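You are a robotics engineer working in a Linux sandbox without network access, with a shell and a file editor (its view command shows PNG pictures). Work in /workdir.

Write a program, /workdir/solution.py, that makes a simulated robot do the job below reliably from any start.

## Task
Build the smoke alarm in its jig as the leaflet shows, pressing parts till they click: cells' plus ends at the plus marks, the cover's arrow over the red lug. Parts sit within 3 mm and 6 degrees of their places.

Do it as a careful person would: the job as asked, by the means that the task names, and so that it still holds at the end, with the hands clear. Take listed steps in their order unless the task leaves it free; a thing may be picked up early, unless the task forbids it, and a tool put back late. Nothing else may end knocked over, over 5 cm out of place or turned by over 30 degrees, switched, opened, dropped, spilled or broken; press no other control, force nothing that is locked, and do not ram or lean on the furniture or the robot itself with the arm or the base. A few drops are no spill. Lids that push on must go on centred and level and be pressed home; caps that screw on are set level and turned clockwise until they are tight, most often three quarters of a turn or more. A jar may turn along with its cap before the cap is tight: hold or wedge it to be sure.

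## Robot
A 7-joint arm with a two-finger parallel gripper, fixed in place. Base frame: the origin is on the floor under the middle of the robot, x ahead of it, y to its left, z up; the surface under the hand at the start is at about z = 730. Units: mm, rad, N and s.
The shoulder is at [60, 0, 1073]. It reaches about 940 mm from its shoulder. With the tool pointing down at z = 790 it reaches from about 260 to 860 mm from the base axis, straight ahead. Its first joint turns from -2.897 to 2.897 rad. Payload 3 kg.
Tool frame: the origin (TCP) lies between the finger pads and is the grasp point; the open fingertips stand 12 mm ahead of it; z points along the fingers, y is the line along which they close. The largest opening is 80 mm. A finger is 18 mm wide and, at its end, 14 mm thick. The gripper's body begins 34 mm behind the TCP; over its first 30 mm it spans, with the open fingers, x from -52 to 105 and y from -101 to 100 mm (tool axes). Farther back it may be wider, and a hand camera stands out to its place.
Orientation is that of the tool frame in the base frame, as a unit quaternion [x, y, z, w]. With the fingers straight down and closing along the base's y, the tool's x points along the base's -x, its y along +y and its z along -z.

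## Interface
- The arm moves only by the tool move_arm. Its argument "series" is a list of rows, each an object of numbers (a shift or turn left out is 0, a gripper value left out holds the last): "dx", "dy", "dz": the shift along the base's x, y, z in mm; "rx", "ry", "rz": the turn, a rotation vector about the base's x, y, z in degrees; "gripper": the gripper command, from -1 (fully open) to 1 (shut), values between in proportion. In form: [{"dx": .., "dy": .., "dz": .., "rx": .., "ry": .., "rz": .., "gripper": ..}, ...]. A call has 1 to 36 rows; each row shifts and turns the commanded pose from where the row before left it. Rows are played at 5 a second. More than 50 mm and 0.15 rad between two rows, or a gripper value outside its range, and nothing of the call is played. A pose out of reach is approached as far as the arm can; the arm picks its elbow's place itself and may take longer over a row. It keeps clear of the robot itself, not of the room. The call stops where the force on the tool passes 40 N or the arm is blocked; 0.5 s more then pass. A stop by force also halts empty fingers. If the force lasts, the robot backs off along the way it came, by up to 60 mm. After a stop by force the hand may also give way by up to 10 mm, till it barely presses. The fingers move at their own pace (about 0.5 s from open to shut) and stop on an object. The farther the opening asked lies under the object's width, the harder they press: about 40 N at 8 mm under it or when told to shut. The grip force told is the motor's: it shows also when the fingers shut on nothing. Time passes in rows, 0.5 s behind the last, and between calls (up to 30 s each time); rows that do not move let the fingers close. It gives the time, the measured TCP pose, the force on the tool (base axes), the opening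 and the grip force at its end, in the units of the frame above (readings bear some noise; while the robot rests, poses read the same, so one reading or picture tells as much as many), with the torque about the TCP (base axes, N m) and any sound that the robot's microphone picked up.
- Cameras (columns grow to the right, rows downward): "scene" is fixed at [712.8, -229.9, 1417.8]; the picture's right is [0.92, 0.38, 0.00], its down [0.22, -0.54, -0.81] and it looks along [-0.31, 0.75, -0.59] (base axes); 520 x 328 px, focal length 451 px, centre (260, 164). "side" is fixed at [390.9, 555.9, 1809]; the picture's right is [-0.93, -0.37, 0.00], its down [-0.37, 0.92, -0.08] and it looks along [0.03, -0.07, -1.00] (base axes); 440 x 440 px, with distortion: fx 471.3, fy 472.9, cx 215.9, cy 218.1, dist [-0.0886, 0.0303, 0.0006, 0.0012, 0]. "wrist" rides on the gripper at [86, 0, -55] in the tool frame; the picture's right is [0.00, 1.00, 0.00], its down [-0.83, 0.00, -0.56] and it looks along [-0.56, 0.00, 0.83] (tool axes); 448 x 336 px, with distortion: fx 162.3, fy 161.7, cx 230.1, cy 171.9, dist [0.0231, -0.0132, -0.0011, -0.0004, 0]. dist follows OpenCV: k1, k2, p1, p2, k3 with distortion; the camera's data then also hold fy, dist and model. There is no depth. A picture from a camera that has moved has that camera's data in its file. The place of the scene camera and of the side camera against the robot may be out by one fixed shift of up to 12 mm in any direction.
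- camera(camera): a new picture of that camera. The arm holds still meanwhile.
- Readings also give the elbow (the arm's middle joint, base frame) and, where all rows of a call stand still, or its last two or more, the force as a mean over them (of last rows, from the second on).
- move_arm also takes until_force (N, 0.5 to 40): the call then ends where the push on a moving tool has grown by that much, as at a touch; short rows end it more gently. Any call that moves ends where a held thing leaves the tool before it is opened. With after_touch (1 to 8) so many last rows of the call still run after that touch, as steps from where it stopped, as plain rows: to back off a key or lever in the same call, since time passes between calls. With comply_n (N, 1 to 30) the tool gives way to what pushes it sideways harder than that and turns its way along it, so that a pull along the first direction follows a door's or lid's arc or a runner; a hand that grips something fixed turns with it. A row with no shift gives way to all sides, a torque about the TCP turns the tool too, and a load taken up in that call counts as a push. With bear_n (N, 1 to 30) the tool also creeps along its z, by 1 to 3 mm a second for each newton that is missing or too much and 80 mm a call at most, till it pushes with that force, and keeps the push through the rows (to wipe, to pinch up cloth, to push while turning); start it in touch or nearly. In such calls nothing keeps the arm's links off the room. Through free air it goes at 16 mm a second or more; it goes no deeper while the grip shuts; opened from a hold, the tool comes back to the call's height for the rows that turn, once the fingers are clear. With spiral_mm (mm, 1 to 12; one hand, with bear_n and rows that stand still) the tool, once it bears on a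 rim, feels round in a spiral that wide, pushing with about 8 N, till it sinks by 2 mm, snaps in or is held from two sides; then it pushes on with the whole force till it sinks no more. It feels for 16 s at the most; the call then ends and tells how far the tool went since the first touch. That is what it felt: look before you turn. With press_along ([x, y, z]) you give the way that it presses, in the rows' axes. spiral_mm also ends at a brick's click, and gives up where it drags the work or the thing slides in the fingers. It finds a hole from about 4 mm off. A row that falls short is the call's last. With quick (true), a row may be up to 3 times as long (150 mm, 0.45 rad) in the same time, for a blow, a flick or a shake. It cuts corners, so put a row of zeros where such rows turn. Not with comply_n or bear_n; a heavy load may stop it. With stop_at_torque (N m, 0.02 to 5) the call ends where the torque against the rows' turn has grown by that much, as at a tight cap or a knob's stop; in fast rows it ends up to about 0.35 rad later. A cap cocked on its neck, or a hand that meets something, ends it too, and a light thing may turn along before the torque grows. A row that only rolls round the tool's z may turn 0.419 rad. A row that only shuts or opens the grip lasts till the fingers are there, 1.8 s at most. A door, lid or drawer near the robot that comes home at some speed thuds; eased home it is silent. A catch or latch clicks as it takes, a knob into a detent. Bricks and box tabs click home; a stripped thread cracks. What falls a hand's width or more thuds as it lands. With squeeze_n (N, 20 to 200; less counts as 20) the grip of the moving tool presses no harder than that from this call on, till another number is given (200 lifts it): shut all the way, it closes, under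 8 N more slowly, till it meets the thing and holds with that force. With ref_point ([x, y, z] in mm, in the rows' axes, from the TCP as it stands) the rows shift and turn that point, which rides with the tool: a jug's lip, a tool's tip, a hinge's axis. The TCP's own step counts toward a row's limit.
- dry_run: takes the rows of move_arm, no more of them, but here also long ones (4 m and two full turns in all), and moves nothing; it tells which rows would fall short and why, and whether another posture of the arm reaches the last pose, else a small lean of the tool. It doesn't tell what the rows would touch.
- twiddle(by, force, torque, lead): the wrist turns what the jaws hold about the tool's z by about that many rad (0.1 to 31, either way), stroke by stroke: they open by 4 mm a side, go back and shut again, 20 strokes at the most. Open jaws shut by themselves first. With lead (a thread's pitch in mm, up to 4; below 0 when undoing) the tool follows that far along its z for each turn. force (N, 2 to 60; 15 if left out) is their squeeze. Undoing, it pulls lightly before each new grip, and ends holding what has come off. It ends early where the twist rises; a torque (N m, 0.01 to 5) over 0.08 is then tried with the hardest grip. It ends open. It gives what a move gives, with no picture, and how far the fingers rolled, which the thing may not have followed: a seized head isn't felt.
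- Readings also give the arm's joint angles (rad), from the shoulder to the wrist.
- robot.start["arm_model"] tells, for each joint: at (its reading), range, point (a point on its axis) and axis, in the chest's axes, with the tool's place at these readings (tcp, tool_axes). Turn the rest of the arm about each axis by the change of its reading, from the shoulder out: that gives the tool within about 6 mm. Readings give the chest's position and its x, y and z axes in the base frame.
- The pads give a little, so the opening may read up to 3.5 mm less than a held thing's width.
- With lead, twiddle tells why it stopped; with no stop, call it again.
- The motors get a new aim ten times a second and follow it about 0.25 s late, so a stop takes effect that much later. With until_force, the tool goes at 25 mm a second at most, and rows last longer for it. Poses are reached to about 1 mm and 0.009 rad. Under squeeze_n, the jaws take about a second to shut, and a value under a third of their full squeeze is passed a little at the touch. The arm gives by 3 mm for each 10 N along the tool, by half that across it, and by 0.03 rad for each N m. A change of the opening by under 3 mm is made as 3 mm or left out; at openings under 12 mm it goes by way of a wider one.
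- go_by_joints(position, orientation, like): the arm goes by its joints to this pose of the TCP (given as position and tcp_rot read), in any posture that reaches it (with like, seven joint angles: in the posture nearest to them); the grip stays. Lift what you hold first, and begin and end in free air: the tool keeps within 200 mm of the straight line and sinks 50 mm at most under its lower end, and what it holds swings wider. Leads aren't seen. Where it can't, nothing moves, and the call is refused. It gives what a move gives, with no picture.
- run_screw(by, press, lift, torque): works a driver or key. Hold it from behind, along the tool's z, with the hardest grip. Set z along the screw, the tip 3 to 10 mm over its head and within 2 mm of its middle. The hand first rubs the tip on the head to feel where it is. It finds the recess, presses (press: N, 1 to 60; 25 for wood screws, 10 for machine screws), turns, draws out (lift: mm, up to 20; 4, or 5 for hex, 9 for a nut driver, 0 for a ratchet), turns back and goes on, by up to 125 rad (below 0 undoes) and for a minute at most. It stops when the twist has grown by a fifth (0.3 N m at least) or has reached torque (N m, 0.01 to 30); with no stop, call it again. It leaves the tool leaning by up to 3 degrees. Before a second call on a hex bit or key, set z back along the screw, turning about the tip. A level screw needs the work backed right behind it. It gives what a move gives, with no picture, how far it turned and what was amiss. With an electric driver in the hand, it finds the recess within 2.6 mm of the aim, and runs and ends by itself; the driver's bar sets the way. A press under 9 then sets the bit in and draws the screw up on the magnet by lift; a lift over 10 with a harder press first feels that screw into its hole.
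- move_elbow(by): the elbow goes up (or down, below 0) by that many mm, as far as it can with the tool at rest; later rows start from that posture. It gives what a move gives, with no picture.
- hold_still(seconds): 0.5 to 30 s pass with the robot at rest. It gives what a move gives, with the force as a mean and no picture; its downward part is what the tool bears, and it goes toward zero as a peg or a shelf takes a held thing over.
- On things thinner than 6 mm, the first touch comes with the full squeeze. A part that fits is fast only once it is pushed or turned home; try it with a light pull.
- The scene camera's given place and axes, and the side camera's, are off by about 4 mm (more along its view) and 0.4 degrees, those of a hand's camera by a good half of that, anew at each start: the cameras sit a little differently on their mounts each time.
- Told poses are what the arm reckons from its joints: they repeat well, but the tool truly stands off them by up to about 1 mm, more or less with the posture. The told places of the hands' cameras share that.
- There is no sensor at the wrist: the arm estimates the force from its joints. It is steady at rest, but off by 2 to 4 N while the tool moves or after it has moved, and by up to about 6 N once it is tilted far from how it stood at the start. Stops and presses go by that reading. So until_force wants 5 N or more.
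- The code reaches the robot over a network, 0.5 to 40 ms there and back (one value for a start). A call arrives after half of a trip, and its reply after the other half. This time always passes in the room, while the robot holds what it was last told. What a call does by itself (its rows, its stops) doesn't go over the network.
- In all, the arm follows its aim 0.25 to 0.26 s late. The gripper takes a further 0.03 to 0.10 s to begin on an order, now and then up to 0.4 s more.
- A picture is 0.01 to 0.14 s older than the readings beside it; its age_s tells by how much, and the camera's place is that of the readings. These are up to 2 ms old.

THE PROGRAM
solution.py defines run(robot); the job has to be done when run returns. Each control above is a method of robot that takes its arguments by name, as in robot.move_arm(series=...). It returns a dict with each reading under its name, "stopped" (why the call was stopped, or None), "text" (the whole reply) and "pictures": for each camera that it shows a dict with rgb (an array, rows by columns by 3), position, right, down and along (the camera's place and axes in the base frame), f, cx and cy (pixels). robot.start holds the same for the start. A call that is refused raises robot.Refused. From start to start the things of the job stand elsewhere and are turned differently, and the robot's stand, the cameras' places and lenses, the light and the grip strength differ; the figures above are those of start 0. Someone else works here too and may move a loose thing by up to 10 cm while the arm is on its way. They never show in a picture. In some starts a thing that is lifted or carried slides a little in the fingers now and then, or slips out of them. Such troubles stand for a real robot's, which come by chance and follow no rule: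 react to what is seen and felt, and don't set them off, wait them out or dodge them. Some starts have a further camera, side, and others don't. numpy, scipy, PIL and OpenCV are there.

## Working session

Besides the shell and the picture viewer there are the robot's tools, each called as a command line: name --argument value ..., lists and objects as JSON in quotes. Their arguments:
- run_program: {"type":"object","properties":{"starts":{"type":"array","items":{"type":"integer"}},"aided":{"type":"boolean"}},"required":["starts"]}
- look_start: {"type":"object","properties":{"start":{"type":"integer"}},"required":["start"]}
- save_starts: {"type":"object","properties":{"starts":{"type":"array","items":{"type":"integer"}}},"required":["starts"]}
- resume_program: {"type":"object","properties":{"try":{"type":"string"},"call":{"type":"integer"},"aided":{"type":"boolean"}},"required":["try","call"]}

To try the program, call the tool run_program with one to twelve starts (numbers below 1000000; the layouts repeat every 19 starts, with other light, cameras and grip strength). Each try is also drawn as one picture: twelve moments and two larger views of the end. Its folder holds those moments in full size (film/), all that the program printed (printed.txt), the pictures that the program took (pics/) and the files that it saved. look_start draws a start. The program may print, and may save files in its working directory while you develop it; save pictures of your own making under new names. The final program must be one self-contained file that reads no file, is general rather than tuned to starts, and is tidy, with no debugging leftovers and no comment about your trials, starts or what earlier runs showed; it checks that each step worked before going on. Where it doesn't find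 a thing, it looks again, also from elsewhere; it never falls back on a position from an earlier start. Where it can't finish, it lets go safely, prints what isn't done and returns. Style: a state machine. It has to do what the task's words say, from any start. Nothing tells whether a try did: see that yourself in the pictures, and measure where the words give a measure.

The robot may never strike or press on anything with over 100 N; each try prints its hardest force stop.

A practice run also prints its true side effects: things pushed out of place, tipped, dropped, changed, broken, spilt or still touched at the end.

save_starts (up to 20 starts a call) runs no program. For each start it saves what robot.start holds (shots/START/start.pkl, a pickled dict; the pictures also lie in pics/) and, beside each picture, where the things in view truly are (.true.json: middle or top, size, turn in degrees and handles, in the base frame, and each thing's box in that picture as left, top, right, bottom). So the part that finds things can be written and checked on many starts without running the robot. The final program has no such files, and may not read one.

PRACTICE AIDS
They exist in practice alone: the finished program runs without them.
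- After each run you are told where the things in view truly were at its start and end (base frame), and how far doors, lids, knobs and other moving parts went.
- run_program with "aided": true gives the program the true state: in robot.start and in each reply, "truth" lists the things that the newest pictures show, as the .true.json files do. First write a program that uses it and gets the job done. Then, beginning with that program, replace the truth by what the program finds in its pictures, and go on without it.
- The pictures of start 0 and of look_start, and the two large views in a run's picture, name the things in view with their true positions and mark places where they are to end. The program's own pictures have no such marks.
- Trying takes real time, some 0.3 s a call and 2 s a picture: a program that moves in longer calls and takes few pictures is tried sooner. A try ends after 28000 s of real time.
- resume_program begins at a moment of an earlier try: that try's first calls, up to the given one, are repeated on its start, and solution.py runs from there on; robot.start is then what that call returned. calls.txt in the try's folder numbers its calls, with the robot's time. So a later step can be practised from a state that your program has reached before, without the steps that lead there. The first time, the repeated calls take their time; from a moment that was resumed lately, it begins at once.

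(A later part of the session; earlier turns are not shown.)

```bash
cd /workdir; cat src/a_base.py src/e_arm.py src/f_room.py src/g_grips.py
```

```text
import itertools
import math
from dataclasses import dataclass, replace
from functools import cached_property, lru_cache

import cv2
import numpy as np
from scipy import ndimage
from scipy.spatial.transform import Rotation


# ---------------------------------------------------------------- frames

def frame(x=0.0, y=0.0, z=0.0, yaw=0.0, pitch=0.0, roll=0.0):
    """A 4x4 pose; the angles are in degrees, about z, then the new y, then the new x."""
    a, b, c = math.radians(yaw), math.radians(pitch), math.radians(roll)
    ca, sa, cb, sb, cc, sc = math.cos(a), math.sin(a), math.cos(b), math.sin(b), math.cos(c), math.sin(c)
    return np.array([[ca * cb, ca * sb * sc - sa * cc, ca * sb * cc + sa * sc, x],
                     [sa * cb, sa * sb * sc + ca * cc, sa * sb * cc - ca * sc, y],
                     [-sb, cb * sc, cb * cc, z],
                     [0.0, 0.0, 0.0, 1.0]])


def inverse(pose):
    out = np.eye(4)
    out[:3, :3] = pose[:3, :3].T
    out[:3, 3] = -pose[:3, :3].T @ pose[:3, 3]
    return out


def apply(pose, points):
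    return np.asarray(points, float) @ pose[:3, :3].T + pose[:3, 3]


def shifted(pose, x=0.0, y=0.0, z=0.0):
    """The pose moved along the outer frame's axes."""
    return frame(x, y, z) @ pose


def nudged(pose, twist, about):
    """The pose moved by twist[:3] and turned by the rotation vector twist[3:] about a point."""
    turn = cv2.Rodrigues(np.asarray(twist[3:], float))[0]
    out = np.eye(4)
    out[:3, :3] = turn @ pose[:3, :3]
    out[:3, 3] = turn @ (pose[:3, 3] - about) + about + twist[:3]
    return out


def turn_between(start, end):
    """Rotation vector that takes the axes of one pose to those of another."""
    return Rotation.from_matrix(end[:3, :3] @ start[:3, :3].T).as_rotvec()


def norm(vector):
    return float(np.linalg.norm(vector))


def heading(vector):
    return math.degrees(math.atan2(vector[1], vector[0]))


def wrap(degrees):
    return (degrees + 180.0) % 360.0 - 180.0


# ---------------------------------------------------------------- moving the arm

FINGERTIP = 12.2
STIFFNESS = 2.9
ROW_KEYS = ("dx", "dy", "dz", "rx", "ry", "rz")


def stance(pose):
    """The tool's place, its yaw counted within the wrist's range, and what is left of its attitude."""
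    yaw = bearing(pose[:3, 3]) + wrist_turn(pose)
    rest = tool_pose(0, 0, 0, yaw)[:3, :3].T @ pose[:3, :3]
    return np.r_[pose[:3, 3], yaw, np.degrees(Rotation.from_matrix(rest).as_rotvec())]


def from_stance(values):
    pose = tool_pose(*values[:4])
    pose[:3, :3] = pose[:3, :3] @ cv2.Rodrigues(np.radians(values[4:]))[0]
    return pose


def between(start, end, step=35.0, turn=7.5):
    """Poses from just after the start up to the end. They bend round the robot's base,
    and the wrist turns the way that its joint allows."""
    a, b = stance(start), stance(end)
    count = max(1, math.ceil(norm(b[:3] - a[:3]) / step), math.ceil(norm(b[3:] - a[3:]) / turn))
    nearest = min(NEAR_BASE, norm(a[:2]), norm(b[:2]))
    poses = []
    for k in range(count):
        values = a + (b - a) * (k + 1) / count
        values[:2] *= max(1.0, nearest / norm(values[:2]))
        poses.append(from_stance(values))
    return poses


def through(poses, step=35.0, turn=7.5):
    """The way from the first pose through all the others."""
    return [pose for a, b in zip(poses, poses[1:]) if not np.allclose(a, b, atol=1e-3) for pose in between(a, b, step, turn)]


class Arm:
    """Keeps track of the commanded pose and turns poses into rows."""

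    def __init__(self, robot):
        self.robot = robot
        self.kinematics = Kinematics(robot.start)
        self.clicks = 0
        self.take(robot.start)
        self.aim = self.pose

    def take(self, reading):
        self.reading = reading
        self.pose = frame(*reading["position"])
        self.pose[:3, :3] = Rotation.from_quat(reading["tcp_rot"]).as_matrix()
        self.force = np.array(reading.get("mean force", reading["ft_force"]), float)
        self.width = float(reading["width"])
        self.joints = np.array(reading["joint angles"], float)
        self.stopped = reading["stopped"] or next((key for key in reading if key.startswith("out of reach")), None)
        self.listen(reading)

    def listen(self, reading):
        self.clicks += any(word in str(reading.get("heard")) for word in ("snap", "click"))

    def rows(self, poses):
        return [dict(zip(ROW_KEYS, map(float, np.r_[b[:3, 3] - a[:3, 3], np.degrees(turn_between(a, b))])))
                for a, b in zip([self.aim] + poses, poses)]

    def can_follow(self, *poses):
        path = through([self.aim, *poses], 80.0, 30.0)
        return not path or "would fall short" not in self.robot.dry_run(series=self.rows(path[:36]))

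    def play(self, poses, opening=None, rest=0, **options):
        """Goes through the poses, one a row; returns whether all rows were played."""
        rows = self.rows(poses + (poses[-1:] or [self.aim]) * max(rest, not poses))
        if opening is not None:
            rows[0]["gripper"] = float(np.clip(1 - opening / 40, -1, 1))
        for first in range(0, len(rows), 36):
            self.take(self.robot.move_arm(series=rows[first:first + 36], **options))
            if self.stopped:
                self.aim = self.pose
                return False
        self.aim = poses[-1] if poses else self.aim
        return True

    def move(self, *poses, step=35.0, **options):
        return self.play(through([self.aim, *poses], step), **options)

    def rise(self, height, **options):
        return self.move(shifted(self.aim, z=height), **options)

    def grip(self, opening, **options):
        self.play([], opening, **options)
        self.play([])

    def settle(self, pose, tolerance=0.25, tries=5):
        """Goes to a pose and works off what friction leaves of the way."""
        self.move(pose, rest=1)
        for _ in range(tries):
            error = np.r_[pose[:3, 3] - self.pose[:3, 3], turn_between(self.pose, pose)]
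            if self.stopped or norm(error[:2]) < tolerance and norm(error[3:]) < 0.012:
                break
            self.move(nudged(self.aim, 0.6 * error, self.aim[:3, 3]), rest=1)
        return not self.stopped

    def feel_down(self, depth, force=6.0, step=3.0):
        """Lowers the tool until it touches something; returns whether it did."""
        return not self.move(shifted(self.aim, z=-depth), step=step, until_force=force)

    def repose(self, pose):
        """Goes to a pose in free air by the joints, ending with the elbow upright."""
        joints = self.kinematics.solve(pose)
        self.take(self.robot.go_by_joints(position=pose[:3, 3].tolist(), like=joints.tolist(),
                                          orientation=Rotation.from_matrix(pose[:3, :3]).as_quat().tolist()))
        self.aim = self.pose if self.stopped else pose

# ---------------------------------------------------------------- room for the hand

MARGINS = (1, 2, 4, 7, 11)


def box_points(x, y, z, pitch):
    """A grid of points over the faces of a box."""
    axes = [np.linspace(low, high, max(2, math.ceil(abs(high - low) / pitch) + 1)) for low, high in (x, y, z)]
    grid = np.stack(np.meshgrid(*axes, indexing="ij"), -1)
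    on_face = np.ones(grid.shape[:3], bool)
    on_face[1:-1, 1:-1, 1:-1] = False
    return grid[on_face]


HAND_BODY = np.vstack([box_points((-22, 22), (-101, 101), (-50, -34), 7),
                       box_points((-31, 31), (-101, 101), (-100, -50), 9),
                       box_points((-54, -30), (-35, 35), (-85, -48), 7),
                       box_points((30, 76), (-14, 14), (-83, -62), 7),
                       box_points((76, 98), (-14, 14), (-83, -52), 7),
                       box_points((98, 108), (-14, 14), (-83, -62), 7),
                       box_points((-55, 55), (-55, 55), (-280, -100), 22)])


@lru_cache(maxsize=None)
def finger_points(width, opening):
    """The space that the fingers sweep between an opening and a part's width."""
    near, far = width / 2, opening / 2
    one = np.vstack([box_points((-9, 9), (near, far + 14.5), (-8, FINGERTIP), 2),
                     box_points((-10, 10), (near, far + 20), (-17, -8), 4),
                     box_points((-11, 11), (near, far + 27), (-34, -17), 5)])
    return np.vstack([one, one * (1, -1, 1)])


def corner_points(solids):
    """Points on the outlines of a model's solids."""
    return mark_places(solids, edge_marks([replace(s, traced=True) for s in solids], np.zeros(3), 4))[0]


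def height_patch(low, heights):
    """Heights on a millimetre grid that begins at a corner, widened by each of the margins."""
    return low, np.array([widened(heights.astype(np.float32), margin) for margin in MARGINS])


class Thing:
    """A model at a pose."""

    def __init__(self, kind, pose, score=1.0):
        self.kind, self.pose, self.score = kind, pose, score
        self.solids = MODELS[kind]

    @cached_property
    def outline(self):
        return apply(self.pose, corner_points(self.solids))

    @property
    def centre(self):
        return (self.outline.min(0) + self.outline.max(0)) / 2

    def from_above(self, x, y):
        """Its heights over a grid (0 beside it), and which solid is on top there."""
        eye = self.centre + (0, 0, 1e5)
        rays = np.c_[x.ravel(), y.ravel(), np.full(x.size, self.centre[2])] - eye
        back = inverse(self.pose)
        reach, met = cast(self.solids, apply(back, eye), rays @ back[:3, :3].T)
        return np.where(met >= 0, eye[2] + reach * rays[:, 2], 0).reshape(x.shape), met.reshape(x.shape)

    @cached_property
    def patch(self):
        low = np.floor(self.outline.min(0)[:2]).astype(int) - MARGINS[-1] - 1
        high = np.ceil(self.outline.max(0)[:2]).astype(int) + MARGINS[-1] + 2
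        x, y = np.mgrid[low[0]:high[0], low[1]:high[1]]
        return height_patch(low, self.from_above(x, y)[0])


class Relief:
    """The heights of all that stands on the table, against which poses of the hand are checked."""

    def __init__(self, patches, table):
        self.table = table
        self.low = np.min([low for low, _ in patches], axis=0) - 1
        size = np.max([low + maps.shape[1:] for low, maps in patches], axis=0) + 1 - self.low
        self.maps = np.zeros((len(MARGINS), *size), np.float32)
        for low, maps in patches:
            x, y = low - self.low
            window = self.maps[:, x:x + maps.shape[1], y:y + maps.shape[2]]
            np.maximum(window, maps, out=window)

    def heights(self, points, level):
        """The heights of the things under the points, these things widened by one of the margins."""
        cells = np.clip(np.rint(points[:, :2]).astype(int) - self.low, 0, np.array(self.maps.shape[1:]) - 1)
        return self.maps[level, cells[:, 0], cells[:, 1]]

    def gap(self, points, level):
        return float((points[:, 2] - self.heights(points, level)).min())

    def room(self, tool, width, opening):
        """The widest margin that the hand keeps at a pose, or 0 where it would touch something."""
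        body, fingers = apply(tool, HAND_BODY), apply(tool, finger_points(width, opening))
        if body[:, 2].min() < self.table + 2.5 or fingers[:, 2].min() < self.table + 0.3:
            return 0
        kept = 0
        for level, margin in enumerate(MARGINS):
            if self.gap(fingers, level) < 0.5 or self.gap(body, max(level, 2)) < 3:
                break
            kept = margin
        return kept

    def passes(self, body, hanging):
        """Whether the hand's body and what hangs below it are well clear, as for travelling."""
        return (min(body[:, 2].min(), hanging[:, 2].min()) > self.table + 10
                and self.gap(body, -1) > 8 and self.gap(hanging, -2) > 6)

# ---------------------------------------------------------------- ways to hold the parts

@dataclass
class Grip:
    """The tool's pose in a part's frame, the part's width there, and the opening to come and go with."""
    tool: np.ndarray
    width: float
    opening: float


def from_above(width, tips, yaws=range(0, 360, 15), at=(0.0, 0.0), slack=9.0):
    return [Grip(tool_pose(*at, tips + FINGERTIP, yaw), width, width + slack) for yaw in yaws]


CELL_FLAT = frame(pitch=90)

GRIPS = {
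    "shell": [grip for a in (32, 148, 212, 328) for grip in from_above(3.0, 7.0, (a - 90, a + 90), polar(68.1, a))],
    "board": from_above(12.6, 8.0, at=(46.1, 19.1)),
    "chamber": from_above(39.3, 2.0),
    "emitter": from_above(11.6, 8.0, (0, 180)),
    "receiver": from_above(11.6, 8.0, (0, 180)),
    "pipe": from_above(11.3, 8.0),
    "radio": from_above(12.6, 7.5, (90, 270)),
    "horn": from_above(24.5, 7.0),
    "screen": from_above(44.6, 13.0),
    "lid": from_above(44.6, 6.3),
    "cell": [replace(grip, tool=inverse(CELL_FLAT) @ grip.tool) for grip in from_above(50.0, -1.5, (90, 270), (0.6, 0))],
    "cover": from_above(53.2, 31.5, [yaw for yaw in range(0, 360, 15) if abs(wrap(2 * (yaw - 66))) > 70]),
    "cap": from_above(15.0, 17.5),
    "button": from_above(16.2, 6.8),
}

ROUND = ("pipe", "horn", "screen", "lid", "cap", "button")
TWO_WAY = ("emitter", "receiver", "radio")
BOX_SIDE_LEAN, CAMERA_SIDE_LEAN = 50.0, -33.0


def level_cell(pose):
    """The same cell, spun about its axis so that its x points down."""
    axis = pose[:3, 2]
    return frame(*pose[:3, 3], heading(axis), math.degrees(math.acos(np.clip(axis[2], -1, 1))))


def right_way_up(thing):
    return abs(thing.pose[2, 2]) < 0.6 if thing.kind == "cell" else thing.pose[2, 2] > 0.85


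def extent(thing, yaw):
    """The least and the greatest coordinates of a thing in level axes turned by yaw."""
    points = apply(frame(yaw=-yaw), thing.outline)
    return points.min(0), points.max(0)


def side_headings(thing):
    """Directions along which a thing that is not upright can be turned a quarter: its top, if that lies level."""
    if abs(thing.pose[2, 2]) < 0.7:
        return [heading(thing.pose[:3, 2])]
    return [heading(thing.pose[:3, 0]) + turn for turn in range(0, 360, 90 if thing.kind in TWO_WAY else 30)]


def turning_grips(thing, table):
    """Leaning grips on a lying thing, each with the opposite lean that brings its top up."""
    for top in side_headings(thing):
        low, high = extent(thing, top)
        middle = (low + high) / 2
        for lean, other in ((BOX_SIDE_LEAN, CAMERA_SIDE_LEAN), (CAMERA_SIDE_LEAN, BOX_SIDE_LEAN)):
            place = apply(frame(yaw=top), (max(low[0] + 16.2, middle[0]), middle[1], max(table + 15.8, middle[2] + 1)))
            tool = tool_pose(*place, top if lean > 0 else top + 180, lean)
            yield Grip(inverse(thing.pose) @ tool, high[1] - low[1], high[1] - low[1] + 9), other


def upright_grips(thing, table):
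    if right_way_up(thing):
        yield from GRIPS[thing.kind]
    if right_way_up(thing) and thing.kind != "cell":
        return
    for turn in (0, 180, 90, 270):
        yaw = side_headings(thing)[0] + turn
        low, high = extent(thing, yaw)
        width, middle = high[1] - low[1], (low + high) / 2
        for along in (0, -6, 6) if width < 68 else ():
            place = apply(frame(yaw=yaw), (middle[0] + along, middle[1], max(table + 1.5, middle[2] - 5) + FINGERTIP))
            yield Grip(inverse(thing.pose) @ tool_pose(*place, yaw), width, width + 8)


def shifting_grips(thing, table, lean):
    """Grips, with the tool upright or leaning, by which a thing can be moved as it lies."""
    sink = FINGERTIP * (math.cos(math.radians(lean)) - 1) + 9 * abs(math.sin(math.radians(lean)))
    for grip in upright_grips(thing, table):
        yield replace(grip, tool=grip.tool @ frame(z=-sink, pitch=lean))


def resting(kind, pose, table):
    """The thing as it comes to lie on the table: on the face that is nearest to being down."""
    up = pose[2, :3]
    if kind not in TWO_WAY and abs(up[2]) < 0.7:
        flat = np.array([up[0], up[1], 0.0]) / norm(up[:2])
    else:
        flat = np.where(np.abs(up) == np.abs(up).max(), np.sign(up), 0.0)
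    thing = Thing(kind, pose)
    thing = Thing(kind, nudged(pose, np.r_[0, 0, 0, np.cross(pose[:3, :3] @ flat, (0, 0, 1))], thing.centre))
    return Thing(kind, shifted(thing.pose, z=table - thing.outline[:, 2].min()))
```

```bash
cd /workdir; cat src/i_bench.py src/j_survey.py src/k_job.py
```

```text
# ---------------------------------------------------------------- the workplace

TRAY_RIM, TRAY_FLOOR = 11.0, 0.5
CRUISING = 50.0


class Setback(Exception):
    """Something did not go as planned; the step can be tried again."""


class Bench:
    """Knows what lies where, and moves the hand among it."""

    def __init__(self, robot):
        self.robot = robot
        self.arm = Arm(robot)
        self.mount = CAMERA_MOUNT
        self.things = {}
        self.seated = set()
        self.clutter = []
        self.trays = {}
        self.bare = np.zeros((0, 2))

    @property
    def jig(self):
        return self.things["jig"].pose

    @property
    def table(self):
        return self.jig[2, 3]

    @property
    def loose(self):
        return [name for name in self.things if name not in self.seated and name not in ("jig", "leaflet")]

    def relief(self, without=(), tray=TRAY_RIM):
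        patches = [thing.patch for name, thing in self.things.items() if name not in without]
        return Relief(patches + self.clutter + self.trays.get(tray, []), self.table)

    def evidence(self, views, without=()):
        evidence = Evidence(views, self.table)
        for name, thing in self.things.items():
            if name not in without:
                evidence.claim(thing, supports=name == "jig" or name in self.seated)
        return evidence

    def neighbours(self, point, without=None, radius=130):
        return [(thing.solids, thing.pose) for name, thing in self.things.items()
                if name not in (without, "leaflet") and norm(thing.centre - point) < radius]

    def picture(self):
        reading = self.robot.camera(camera="wrist")
        self.arm.listen(reading)
        return View(reading["pictures"]["wrist"], self.arm.width, self.mount)

    def reaches(self, tool):
        return self.arm.kinematics.reaches(tool) and self.arm.kinematics.reaches(shifted(tool, z=35))

    def route(self, goal, opening, load):
        """Waypoints up, across and down to the goal: as low as the things on the way allow,
        and round the leaflet if need be."""
        start, relief = self.arm.aim, self.relief()
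        hanging = np.vstack([finger_points(0, round(max(opening or 0, self.arm.width)))[::3], load])
        lowest = max(start[2, 3], goal[2, 3], self.table + CRUISING + hanging[:, 2].max() - 1)
        for height in lowest + np.arange(0, 200, 10):
            ends = [shifted(pose, z=height - pose[2, 3]) for pose in (start, goal)]
            upright = [tool_pose(*stance(pose)[:4]) for pose in ends]
            for retreat in (0, 50, 110):
                aside = [shifted(pose, *(-retreat * self.jig[:3, 1])) for pose in upright]
                if retreat and min(norm(pose[:2, 3]) for pose in aside) < NEAR_BASE - 20:
                    aside = [a if norm(a[:2, 3]) > NEAR_BASE - 20 else b for a, b in zip(aside, upright)]
                way = [ends[0], upright[0], *aside, upright[1], ends[1]]
                if all(relief.passes(apply(pose, HAND_BODY), apply(pose, hanging)) for pose in through(way, 12, 6)):
                    return way + [goal]
        raise Setback("no free way for the hand")

    def travel(self, goal, opening=None, load=np.zeros((0, 3))):
        way = self.route(goal, opening, load)
        if opening is not None and abs(opening - self.arm.width) > 2 and way[0][2, 3] > self.arm.aim[2, 3] + 1:
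            self.go(way[0])
        self.go(*way, opening=opening, rest=1)

    def go(self, *poses, **options):
        if not self.arm.move(*poses, **options):
            raise Setback(f"the arm stopped: {self.arm.stopped}")

    def untwist(self):
        """Brings the elbow upright again, high over the front of the jig."""
        perch = apply(self.jig, (0, -40, 160))
        perch[:2] *= max(1.0, 480 / norm(perch[:2]))
        pose = tool_pose(*perch, bearing(perch) + 45)
        self.travel(pose)
        self.arm.repose(pose)

    def viewpoint(self, point, yaw, height, relief):
        """A pose with the camera nearly over a point, as low as there is room for; None if there is none."""
        for extras in ((0, 15, 35), (60, 100)):
            for beyond, extra in itertools.product((45, 10, 80), extras):
                tool = tool_pose(*(point[:2] + polar(beyond, yaw)), self.table + height + extra, yaw)
                if (norm(tool[:2, 3]) > NEAR_BASE - 15 and relief.passes(apply(tool, HAND_BODY), apply(tool, finger_points(0, 40)))
                        and self.arm.kinematics.reaches(tool)):
                    return tool
        return None

    def look_at(self, point, height, count=2):
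        """Close pictures of a point, as low as may be and from directions well apart."""
        relief = self.relief()
        tools = {turn: self.viewpoint(point, bearing(point) + turn, height, relief) for turn in range(-90, 181, 30)}
        turns = [turn for turn in tools if tools[turn] is not None]
        if not turns:
            raise Setback("no room for the camera")
        now = wrist_turn(self.arm.aim)

        def cost(choice):
            apart = min((abs(wrap(a - b)) for a, b in itertools.combinations(choice, 2)), default=0)
            travel = choice[-1] - choice[0] + min(abs(now - choice[0]), abs(now - choice[-1]))
            return sum(tools[turn][2, 3] for turn in choice) + 0.1 * travel - min(apart, 120)

        choice = min(itertools.combinations(turns, min(count, len(turns))), key=cost)
        views = []
        for turn in choice if abs(now - choice[0]) < abs(now - choice[-1]) else choice[::-1]:
            self.travel(tools[turn], 40)
            views.append(self.picture())
        return views

    def spots(self, near, relief):
        """Bare places on the table with room around them, the nearest first."""
        ring = np.array([(*polar(r, a), self.table + 1) for r in (0, 12, 24) for a in range(0, 360, 20)])
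        order = np.argsort(np.linalg.norm(self.bare - near[:2], axis=1))
        return (spot for spot in self.bare[order]
                if NEAR_BASE < norm(spot) < 760 and relief.gap(ring + (*spot, 0), -1) > 0)

# ---------------------------------------------------------------- getting to know the workplace

TABLE_ABOUT = 730.0
SCAN_HEIGHT = 1100.0
CALIBRATION_POSTS = ((70, -40, 150, 0), (0, 0, 85, -80), (0, 0, 85, 10), (0, 0, 85, 100), (0, 0, 85, 190), (-70, -40, 170, 100))
SURVEY_POSTS = ([(x, -90, 90) for x in (-250, -85, 85, 250)] + [(x, -40, 180) for x in (290, 120, -50, -220)])
LARGEST_FIRST = ("cover", "shell", "board", "cap", "chamber", "lid", "screen", "horn", "first cell", "second cell",
                 "radio", "emitter", "receiver", "pipe", "button")


def kind_of(name):
    return name.split()[-1]


def spot_jig(bench):
    """Looks round from high up, from one station after another, until the jig is seen."""
    here = bench.arm.pose[:2, 3]
    for station in [here] + [polar(520, bearing(here) + swing) for swing in (-45, 45, -90, 0)]:
        for turn in (0, 150, -90):
            bench.go(tool_pose(*station, SCAN_HEIGHT, bearing(station) + turn), opening=80, rest=1)
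            jig = Evidence([bench.picture()], TABLE_ABOUT).find("jig", around((0, 0, 0), 930))
            if jig and jig.score > 0.55:
                return jig
    raise Setback("the jig is nowhere to be seen")


def free_spot_on_jig(view, jig):
    """A place on the jig's plate with nothing lying near it."""
    def bareness(at):
        ring = [[(*np.add(at, polar(r, a)), JIG_TOP) for a in range(0, 360, 20)] for r in range(0, 31, 6)]
        return view.sample(view.project(apply(jig, ring)), view.likeness("navy")).mean() - norm(at) / 1000
    return apply(jig, (*max([(0, 0)] + [polar(35, a) for a in range(0, 360, 45)], key=bareness), JIG_TOP))


def measure_jig(bench, guess):
    """Finds the jig's exact place, its height by touch, and how the wrist camera sits."""
    arm, at = bench.arm, guess.pose[:2, 3]
    bench.go(tool_pose(*at, SCAN_HEIGHT, bearing(at)), tool_pose(*at, 1000, bearing(at)), rest=1)
    overview = bench.picture()
    seen = Evidence([overview], TABLE_ABOUT).find("jig", around((*at, 0), 120))
    if not seen or seen.score < 0.5:
        raise Setback("the jig is not where it seemed to be")
    jig = fit([overview], JIG, seen.pose, (5, 5, 15, 0, 0, 3))[0]
    views = []
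    for x, y, height, turn in CALIBRATION_POSTS:
        bench.go(tool_pose(*apply(jig, (x, y, height)), bearing(at) + turn), rest=1)
        views.append(bench.picture())
    spot = free_spot_on_jig(views[-1], jig)
    bench.go(*(tool_pose(*spot[:2], spot[2] + height, bearing(at) + 90) for height in (100, 30)), opening=0, rest=1)
    touched = arm.feel_down(40)
    table = arm.pose[2, 3] - FINGERTIP - JIG_TOP
    arm.rise(90)
    if not touched:
        raise Setback("the jig's plate was not felt")
    bench.mount, jig, score = calibrate(views, shifted(jig, z=table - jig[2, 3]))
    if score < 0.5:
        raise Setback("the jig's pictures do not agree")
    bench.things["jig"] = Thing("jig", jig)


def survey_views(bench):
    """Pictures of the whole table from two directions."""
    views = []
    for x, y, turn in SURVEY_POSTS:
        place = apply(bench.jig, (x, y, 210))
        place[:2] *= np.clip(norm(place[:2]), NEAR_BASE + 20, 780) / norm(place[:2])
        tool = tool_pose(*place, heading(bench.jig[:3, 0]) + turn, 10)
        bench.go(shifted(bench.arm.aim, z=max(0.0, place[2] - bench.arm.aim[2, 3])), tool, opening=80, rest=1)
        views.append(bench.picture())
    return views


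def survey(bench):
    """Finds all loose parts, the leaflet, and whatever else stands on the table."""
    evidence = bench.evidence(survey_views(bench), without=bench.loose + ["leaflet"])
    things = {name: thing for name, thing in bench.things.items() if name == "jig" or name in bench.seated}
    area = evidence.table_top(bench.jig)
    for name in ("leaflet",) + LARGEST_FIRST:
        if name not in things:
            found = evidence.find_leaflet(bench.jig) if name == "leaflet" else evidence.find(kind_of(name), area, True)
            if found and found.score > 0.3:
                things[name] = found
                evidence.claim(found)
    corner, heights, trays = evidence.clutter(area)
    bench.things, bench.bare = things, evidence.bare_places(area)
    bench.clutter = [height_patch(corner, heights)]
    bench.trays = {height: [height_patch(corner, trays * (bench.table + height))] for height in (TRAY_RIM, TRAY_FLOOR)}

# ---------------------------------------------------------------- the job

@dataclass
class Step:
    """A part, what it sits on, and its seat there."""
    name: str
    kind: str
    base: str
    seat: np.ndarray
    clicks: bool = True


STEPS_OF_LEAFLET = [
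    Step("shell", "shell", "jig", frame(z=JIG_TOP), False),
    Step("board", "board", "shell", frame(z=8), False),
    Step("chamber", "chamber", "board", frame(z=1.7)),
    Step("emitter", "emitter", "chamber", frame(-8, 0, 2.2)),
    Step("receiver", "receiver", "chamber", frame(8, 0, 2.2)),
    Step("pipe", "pipe", "board", frame(-40.2, -20.5, 1.7)),
    Step("radio", "radio", "board", frame(44.85, -11, 1.7)),
    Step("horn", "horn", "board", frame(-43.1, 4, 1.7)),
    Step("screen", "screen", "chamber", frame(), False),
    Step("lid", "lid", "screen", frame(z=23.2)),
    Step("first cell", "cell", "shell", frame(-0.6, 47, 10) @ CELL_FLAT, False),
    Step("second cell", "cell", "shell", frame(-0.6, -47, 10) @ CELL_FLAT, False),
    Step("cover", "cover", "shell", frame(z=6.8)),
    Step("button", "button", "cover", frame(45.2, -20, 29.3)),
    Step("cap", "cap", "cover", frame(z=29.6)),
]


RELEASE = 6.0
CELL_DROP = 7.6


@dataclass
class Plan:
    """How to take a part; with a lean it is set down on the table, without it goes to its seat."""
    grip: Grip
    lean: float = None


def strain(tool):
    return abs(wrist_turn(tool) - 45)


class Planner:
    """Chooses grips and places for which the hand has room and the arm has reach."""

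    def __init__(self, bench, step, without, tray=TRAY_RIM):
        self.bench, self.step = bench, step
        self.relief = bench.relief(without, tray)

    def seatings(self, held, grip):
        """The tool's poses that put a held part on its seat, the roomiest first, each with its room."""
        kind = self.step.kind
        seat = self.bench.things[self.step.base].pose @ self.step.seat
        turns = range(0, 360, 15) if kind in ROUND else (0, 180) if kind in TWO_WAY else (0,)
        tools = [seat @ frame(yaw=turn) @ inverse(held) for turn in turns]
        drop = CELL_DROP if kind == "cell" else 0.0
        rated = [(self.relief.room(shifted(tool, z=drop), grip.width, grip.width + RELEASE), tool) for tool in tools]
        return sorted([pair for pair in rated if pair[0]], key=lambda pair: (-min(pair[0], 7), strain(pair[1])))

    def seating(self, held, grip):
        return next((pair for pair in self.seatings(held, grip) if self.bench.reaches(pair[1])), (0, None))

    def takings(self, thing, grips):
        """The grips that can be had on a thing, the roomiest first, each with its room."""
        rated = [(self.relief.room(thing.pose @ grip.tool, grip.width, grip.opening), grip) for grip in grips]
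        rated.sort(key=lambda pair: (-min(pair[0], 7), strain(thing.pose @ pair[1].tool)))
        return ((room, grip) for room, grip in rated if room and self.bench.reaches(thing.pose @ grip.tool))

    def direct(self, thing):
        best, most = None, 0
        for room, grip in self.takings(thing, GRIPS[thing.kind]):
            if min(room, 4) <= most:
                break
            room = min(room, self.seating(inverse(grip.tool), grip)[0], 4)
            if room > most:
                best, most = Plan(grip), room
        return best

    def turning(self, thing):
        options = list(turning_grips(thing, self.bench.table))
        for room, grip in self.takings(thing, [grip for grip, _ in options]):
            if room >= 2:
                return Plan(grip, next(lean for other, lean in options if other is grip))
        return None

    def onward(self, thing):
        """A plan that brings the step's part nearer to its seat from where it lies, if there is one."""
        return self.direct(thing) if right_way_up(thing) else self.turning(thing)

    def shifting(self, thing):
        """A plan that only moves a thing elsewhere."""
        for lean in (0, 30, -25):
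            for _, grip in self.takings(thing, list(shifting_grips(thing, self.bench.table, lean))):
                return Plan(grip, lean)
        return None

    def parking(self, kind, held, plan, near, avoid):
        """The tool's pose that sets a held part down on a free place, away from some points.
        If it is the step's own part, the work can go on from there."""
        table, upright = self.bench.table, tool_pose(0, 0, 0, 0, plan.lean)
        if kind in PROPS:
            upright = resting(kind, upright @ held, table).pose @ inverse(held)
        shape = Thing(kind, upright @ held)
        foot = np.r_[shape.centre[:2], shape.outline[:, 2].min()]
        spots = (spot for spot in self.bench.spots(near, self.relief) if all(norm(spot - point[:2]) > 90 for point in avoid))
        for spot in itertools.islice(spots, 0, None, 3):
            for turn in sorted(range(-90, 196, 15), key=lambda turn: abs(turn - (110 if plan.lean < 0 else 45))):
                move = frame(*spot, table, bearing(spot) + turn) @ frame(*-foot)
                tool = move @ upright
                if (self.relief.gap(apply(move, shape.outline), -1) > -1
                        and self.relief.room(tool, plan.grip.width, plan.grip.opening) >= 7 and self.bench.reaches(tool)
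                        and (kind != self.step.kind or self.onward(resting(kind, tool @ held, table)))):
                    return tool
        raise Setback("no free place on the table")
```

```bash
cd /workdir; cat src/l_machine.py
```

```text
# ---------------------------------------------------------------- the state machine

SURE = 0.52
MOST_TURNS = 16
IN_SOCKET = 2.7
PIPE_TOP, CAPACITOR_TOP = (-40.2, -20.5, 23.2), (46.1, 19.1, 22.3)
HOPS = [polar(radius, angle) for radius, first, pitch in ((0.8, 0, 60), (1.6, 22, 45), (2.4, 0, 36)) for angle in range(first, 360, pitch)]


def tilt_of(pose):
    return math.degrees(math.acos(np.clip(pose[2, 2], -1, 1)))


def is_large(thing):
    return np.ptp(thing.outline, axis=0).max() > 90


class Job:
    """Each state is a method that does its work, checks it, and returns the next state."""

    def __init__(self, robot):
        self.bench = Bench(robot)
        self.arm = self.bench.arm
        self.todo = list(STEPS_OF_LEAFLET)
        self.offsets = {}
        self.begin_step()

    def begin_step(self):
        self.turns = 0
        self.subject = self.step and self.step.name
        self.plan = self.held = None
        self.fresh = self.uncovered = False
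        self.bad_spots = []

    @property
    def step(self):
        return self.todo[0] if self.todo else None

    @property
    def kind(self):
        return kind_of(self.subject)

    @property
    def seat(self):
        return self.bench.things[self.step.base].pose @ self.step.seat

    def run(self):
        state = self.prepare
        while state:
            try:
                state = state()
            except (Setback, self.bench.robot.Refused) as trouble:
                print(f"{self.subject}: {trouble}")
                self.turns += 1
                state = None if state == self.finish else self.recover if self.turns < MOST_TURNS else self.finish
        for step in self.todo:
            print(f"not done: {step.name}")

    # ---- finding

    def prepare(self):
        measure_jig(self.bench, spot_jig(self.bench))
        return self.survey

    def survey(self):
        survey(self.bench)
        self.subject, self.fresh = self.step.name, True
        return self.locate

    def locate(self):
        """Looks closely at the part that is to be taken, and at what lies next to it."""
        bench, name = self.bench, self.subject
        self.turns += 1
        if self.turns > MOST_TURNS:
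            return self.finish
        if name not in bench.things:
            return self.search if self.fresh else self.survey
        if abs(self.arm.joints[2]) > 0.9:
            bench.untwist()
        thing = bench.things[name]
        height = max(62, thing.outline[:, 2].max() - bench.table + 30) + 35 * is_large(thing)
        views = bench.look_at(thing.centre, height, 3 if self.kind in ("shell", "board", "cell") else 2)
        evidence = bench.evidence(views, without=[name])
        found = evidence.find(self.kind, around(thing.centre, 30), True, expected=thing.pose)
        if found.score < SURE:
            del bench.things[name]
            return self.locate
        bench.things[name] = found
        if norm(found.centre - thing.centre) > 15:
            return self.locate
        if not self.neighbours_unmoved(views) and not self.fresh:
            return self.survey
        return self.choose

    def neighbours_unmoved(self, views):
        bench = self.bench
        for name in bench.loose:
            thing = bench.things[name]
            near = norm(thing.centre - bench.things[self.subject].centre) < 130
            if name != self.subject and near and any(view.sees(thing.centre) for view in views):
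                if bench.evidence(views, without=[name]).resemblance(thing) < 0.25:
                    return False
        return True

    def search(self):
        """Looks for a missing part from low down, all over the table."""
        bench = self.bench
        for x, y in ((0, 0), (-150, -150), (-290, -150), (-290, 30), (150, -150), (290, -150), (290, 0), (-150, 60), (150, 60)):
            point = apply(bench.jig, (x, y, 0))
            point[:2] *= np.clip(norm(point[:2]), NEAR_BASE, 760) / norm(point[:2])
            found = bench.evidence(bench.look_at(point, 130, 3)).find(self.kind, around(point, 120), True)
            if found and found.score > SURE and all(norm(found.centre - spot) > 10 for spot in self.bad_spots):
                bench.things[self.subject] = found
                return self.locate
        raise Setback("it is nowhere to be seen")

    # ---- deciding

    def choose(self):
        """Decides how to take the part, or which neighbour has to make way first."""
        bench, name = self.bench, self.subject
        thing, own = bench.things[name], name == self.step.name
        if own:
            for other in bench.loose:
                if other != name and np.linalg.norm(bench.things[other].outline[:, :2] - bench.jig[:2, 3], axis=1).min() < 76:
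                    self.subject = other
                    return self.locate

        def plan_without(*names):
            for tray in (TRAY_RIM, TRAY_FLOOR):
                planner = Planner(bench, self.step, (name, *names), tray)
                plan = own and planner.onward(thing) or planner.shifting(thing)
                if plan:
                    return plan
            return None

        self.plan = plan_without()
        if self.plan:
            return self.pick
        others = sorted((other for other in bench.loose if other != name),
                        key=lambda other: np.linalg.norm(bench.things[other].outline - thing.centre, axis=1).min())[:3]
        for names in [(other,) for other in others] + [others]:
            if names and plan_without(*names):
                self.subject = names[0]
                return self.locate
        raise Setback("there is no room to take it")

    # ---- taking and putting down

    def fit_in_view(self, view, pose, leeway):
        return fit([view], MODELS[self.kind], pose, leeway, (2.5, 1.5), ground_of(self.kind),
                   self.bench.neighbours(pose[:3, 3], self.subject), view.tool[:3, :3])

    def holding(self):
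        return max(1.5, self.plan.grip.width - 5) < self.arm.width < self.plan.grip.width + 3

    def pick(self):
        bench, arm, grip = self.bench, self.arm, self.plan.grip
        thing = bench.things[self.subject]
        tool = thing.pose @ grip.tool
        above = max(12, thing.outline[:, 2].max() + 8 - apply(tool, finger_points(grip.width, grip.opening))[:, 2].min())
        self.fresh = False
        bench.travel(shifted(tool, z=above), grip.opening)
        arm.settle(shifted(tool, z=above))
        view = bench.picture()
        if view.sees(thing.centre) and bench.evidence([view], [self.subject]).resemblance(thing) < 0.3:
            raise Setback("it has moved")
        arm.feel_down(above, 8, 5)
        if arm.pose[2, 3] > tool[2, 3] + 4:
            raise Setback("the fingers met something on the way down")
        arm.grip(0)
        if not self.holding():
            raise Setback("the fingers did not close on it")
        slack = 0.4 + 0.02 * norm(thing.centre - tool[:3, 3])
        pose = self.centred(thing.pose)
        view = bench.picture()
        seen, score = self.fit_in_view(view, pose, (slack, slack + 0.4, 0.7, 1, 1, 2))
        self.held = inverse(view.tool) @ (seen if score > 0.4 else pose)
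        self.uncovered |= thing.outline[:, 2].max() > resting(self.kind, thing.pose, bench.table).outline[:, 2].max() + 2
        del bench.things[self.subject]
        bench.go(shifted(arm.aim, z=20), step=8)
        return self.insert if self.plan.lean is None else self.park

    def centred(self, pose):
        """Where the closing fingers bring a part: midway between them."""
        off = (inverse(self.arm.pose) @ pose @ self.plan.grip.tool)[1, 3]
        return shifted(pose, *(-off * self.arm.pose[:3, 1]))

    def check_hold(self):
        """Sees whether the part is still in the fingers, and how it sits there now."""
        if not self.holding():
            raise Setback("it slipped out of the fingers")
        view = self.bench.picture()
        seen, score = self.fit_in_view(view, view.tool @ self.held, (0.2, 0.3, 1.5, 2, 3, 1))
        change = Thing(self.kind, seen).outline - Thing(self.kind, view.tool @ self.held).outline
        if score > 0.45 and np.linalg.norm(change, axis=1).max() > 1.0:
            self.held = inverse(view.tool) @ seen

    def park(self):
        """Sets the part down on a free place."""
        bench, arm = self.bench, self.arm
        avoid = self.bad_spots + [bench.things[name].centre for name in bench.loose if name == self.step.name]
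        planner = Planner(bench, self.step, ())
        tool = planner.parking(self.kind, self.held, self.plan, arm.pose[:3, 3], avoid)
        bench.travel(shifted(tool, z=25), load=Thing(self.kind, self.held).outline)
        self.check_hold()
        height = Thing(self.kind, arm.pose @ self.held).outline[:, 2].min() - bench.table
        if not arm.feel_down(height - 3, 8, 5):
            arm.feel_down(7, 5, 1)
        if not self.holding():
            raise Setback("it slipped out of the fingers")
        if Thing(self.kind, arm.pose @ self.held).outline[:, 2].min() > bench.table + 4:
            self.bad_spots.append(tool[:3, 3])
            raise Setback("something lies where it was to go")
        bench.things[self.subject] = resting(self.kind, arm.pose @ self.held, bench.table)
        self.release(self.plan.grip.opening)
        self.subject = self.step.name
        return self.locate

    def release(self, opening):
        self.held = None
        self.arm.grip(opening)
        self.bench.go(shifted(self.arm.aim, z=25), step=8)

    # ---- seating

    def insert(self):
        """Brings the part over its seat and lowers it in, feeling round if it lands on a rim."""
        bench, arm, grip = self.bench, self.arm, self.plan.grip
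        planner = Planner(bench, self.step, ())
        tool = planner.seating(self.held, grip)[1]
        if tool is None:
            raise Setback("there is no room at its seat")
        load = Thing(self.kind, self.held).outline
        entry = max(CELL_DROP * (self.kind == "cell"), -planner.relief.gap(apply(tool, load), 2))
        bench.travel(shifted(tool, z=entry + 12), load=load)
        before = self.held
        self.check_hold()
        tool = tool @ before @ inverse(self.held)
        self.clicks = arm.clicks
        arm.settle(shifted(tool, z=entry + 3))
        if self.kind == "cell":
            arm.feel_down(arm.aim[2, 3] - tool[2, 3] - CELL_DROP, 6, 2)
        elif not self.lower(tool):
            raise Setback("it does not go into its seat")
        elif self.step.clicks and self.kind != "pipe":
            self.push(21)
        if not self.holding():
            raise Setback("it slipped out of the fingers")
        bench.things[self.subject] = Thing(self.kind, tool @ self.held)
        bench.seated.add(self.subject)
        self.release(grip.width + RELEASE)
        return self.verify if arm.clicks > self.clicks else self.press

    def lower(self, tool):
        """Lowers a held part until it is in its socket; after a miss it is tried at places around."""
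        arm = self.arm
        short = 1.5 if self.kind == "pipe" else -3.0
        for hop in [(0, 0)] + HOPS:
            if any(hop):
                arm.settle(shifted(tool, *hop, arm.pose[2, 3] - tool[2, 3] + 2), tries=2)
            arm.feel_down(arm.aim[2, 3] - tool[2, 3] - short, 6, 2)
            if arm.clicks > self.clicks or arm.pose[2, 3] - tool[2, 3] < IN_SOCKET:
                return True
            if not self.holding():
                break
        return False

    def push(self, force):
        """Presses down until a click is heard or the force is reached, then eases off."""
        arm = self.arm
        for _ in range(14):
            if arm.clicks > self.clicks or arm.force[2] > force - 2:
                break
            if not arm.rise(-float(np.clip((force - arm.force[2]) / STIFFNESS, 1.0, 2.0)), rest=2):
                break
        arm.move(shifted(arm.aim, z=arm.pose[2, 3] - arm.aim[2, 3]), rest=1)

    def pressing_pose(self):
        """The tool's pose and opening with the fingertips on the seated part's top."""
        bench = self.bench
        thing = bench.things[self.subject]
        relief = bench.relief([self.subject])
        if self.kind == "pipe":
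            pipe, capacitor = apply(bench.things["board"].pose, (PIPE_TOP, CAPACITOR_TOP))
            roll = math.degrees(math.asin((pipe[2] + 1.2 - capacitor[2]) / norm(pipe - capacitor)))
            middle = (pipe + capacitor) / 2 + (0, 0, 0.6 + FINGERTIP)
            tools = [tool_pose(*middle, heading(pipe - capacitor) - side * 90) @ frame(roll=-side * roll) for side in (1, -1)]
            return min(tools, key=strain), 80
        opening = 32 if self.kind == "screen" else 0
        top = (*thing.centre[:2], thing.outline[:, 2].max() + FINGERTIP)
        tools = [tool_pose(*top, heading(bench.jig[:3, 0]) + turn) for turn in range(0, 360, 30)]
        return min((tool for tool in tools if bench.reaches(tool)),
                   key=lambda tool: (-min(relief.room(shifted(tool, z=-1), opening, opening), 4), strain(tool))), opening

    def press(self):
        """Feels the part's top with the fingertips and presses it home."""
        bench, arm = self.bench, self.arm
        if self.kind in ("shell", "board"):
            return self.verify
        tool, opening = self.pressing_pose()
        bench.travel(shifted(tool, z=30), opening)
        arm.settle(shifted(tool, z=10), 0.5)
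        arm.feel_down(14, 6, 2)
        proud = arm.pose[2, 3] - tool[2, 3]
        if -2.5 < proud < 4.5 and (self.step.clicks or proud > 0.8):
            self.push(38 if self.step.clicks else 25)
        bench.go(shifted(arm.aim, z=25), step=8)
        return self.verify

    def verify(self):
        """Looks at the work: the part must lie at its seat, and have clicked if it is of a kind that does."""
        bench, step = self.bench, self.step
        top = max(bench.things[name].outline[:, 2].max() for name in bench.seated)
        views = bench.look_at(bench.jig[:3, 3], top - bench.table + 45)
        self.offsets[step.name] = inverse(bench.things[step.base].pose) @ bench.things[step.name].pose
        self.refit(views)
        thing = bench.things[step.name]
        seen, score = fit(views, thing.solids, thing.pose, (2, 2, 1.5, 2, 2, 3), ground=ground_of(step.kind),
                          others=bench.neighbours(thing.centre, step.name))
        off = Thing(step.kind, seen).centre - Thing(step.kind, self.seat).centre
        lean = math.degrees(math.acos(np.clip(seen[:3, 2] @ self.seat[:3, 2], -1, 1)))
        in_place = score > 0.35 and norm(off[:2]) < 2.5 and off[2] < 3 and lean < 5
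        if self.arm.clicks > self.clicks or in_place and not step.clicks:
            print(f"{step.name}: seated")
            self.todo.pop(0)
            uncovered = self.uncovered
            self.begin_step()
            return self.finish if not self.todo else self.survey if uncovered else self.locate
        self.turns += 3
        if in_place and self.turns < MOST_TURNS:
            return self.press
        bench.seated.remove(step.name)
        raise Setback("it is not in its seat")

    def refit(self, views):
        """Follows the small shifts of the parts that carry others."""
        bench = self.bench
        bases = {step.base for step in self.todo}
        for step in STEPS_OF_LEAFLET:
            if step.name in bench.seated:
                base = bench.things[step.base].pose
                pose = base @ self.offsets[step.name]
                if step.name in bases:
                    seen, score = fit(views, MODELS[step.kind], pose, (1.5, 1.5, 0, 0, 0, 2), (3, 2, 1.5),
                                      others=bench.neighbours(pose[:3, 3], step.name))
                    pose = seen if score > 0.45 else pose
                self.offsets[step.name] = inverse(base) @ pose
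                bench.things[step.name] = Thing(step.kind, pose)

    # ---- after trouble, and at the end

    def recover(self):
        """Gets the hand free and empty, and starts the step afresh."""
        arm = self.arm
        if "jig" not in self.bench.things:
            arm.rise(max(0.0, SCAN_HEIGHT - arm.aim[2, 3]))
            return self.prepare
        if self.held is not None and self.holding():
            self.bench.go(shifted(arm.aim, z=25), step=8)
            self.plan.lean = self.plan.lean or 0.0
            return self.park
        self.release(min(80.0, arm.width + RELEASE))
        return self.survey

    def finish(self):
        """Lets go of anything still held, where it is borne, and takes the hand away."""
        arm = self.arm
        if self.held is not None and self.holding():
            arm.feel_down(arm.aim[2, 3] - self.bench.table, 6, 5)
            arm.grip(min(80.0, arm.width + RELEASE))
        arm.rise(max(0.0, 950 - arm.aim[2, 3]), step=15)
        return None


def run(robot):
    Job(robot).run()
```

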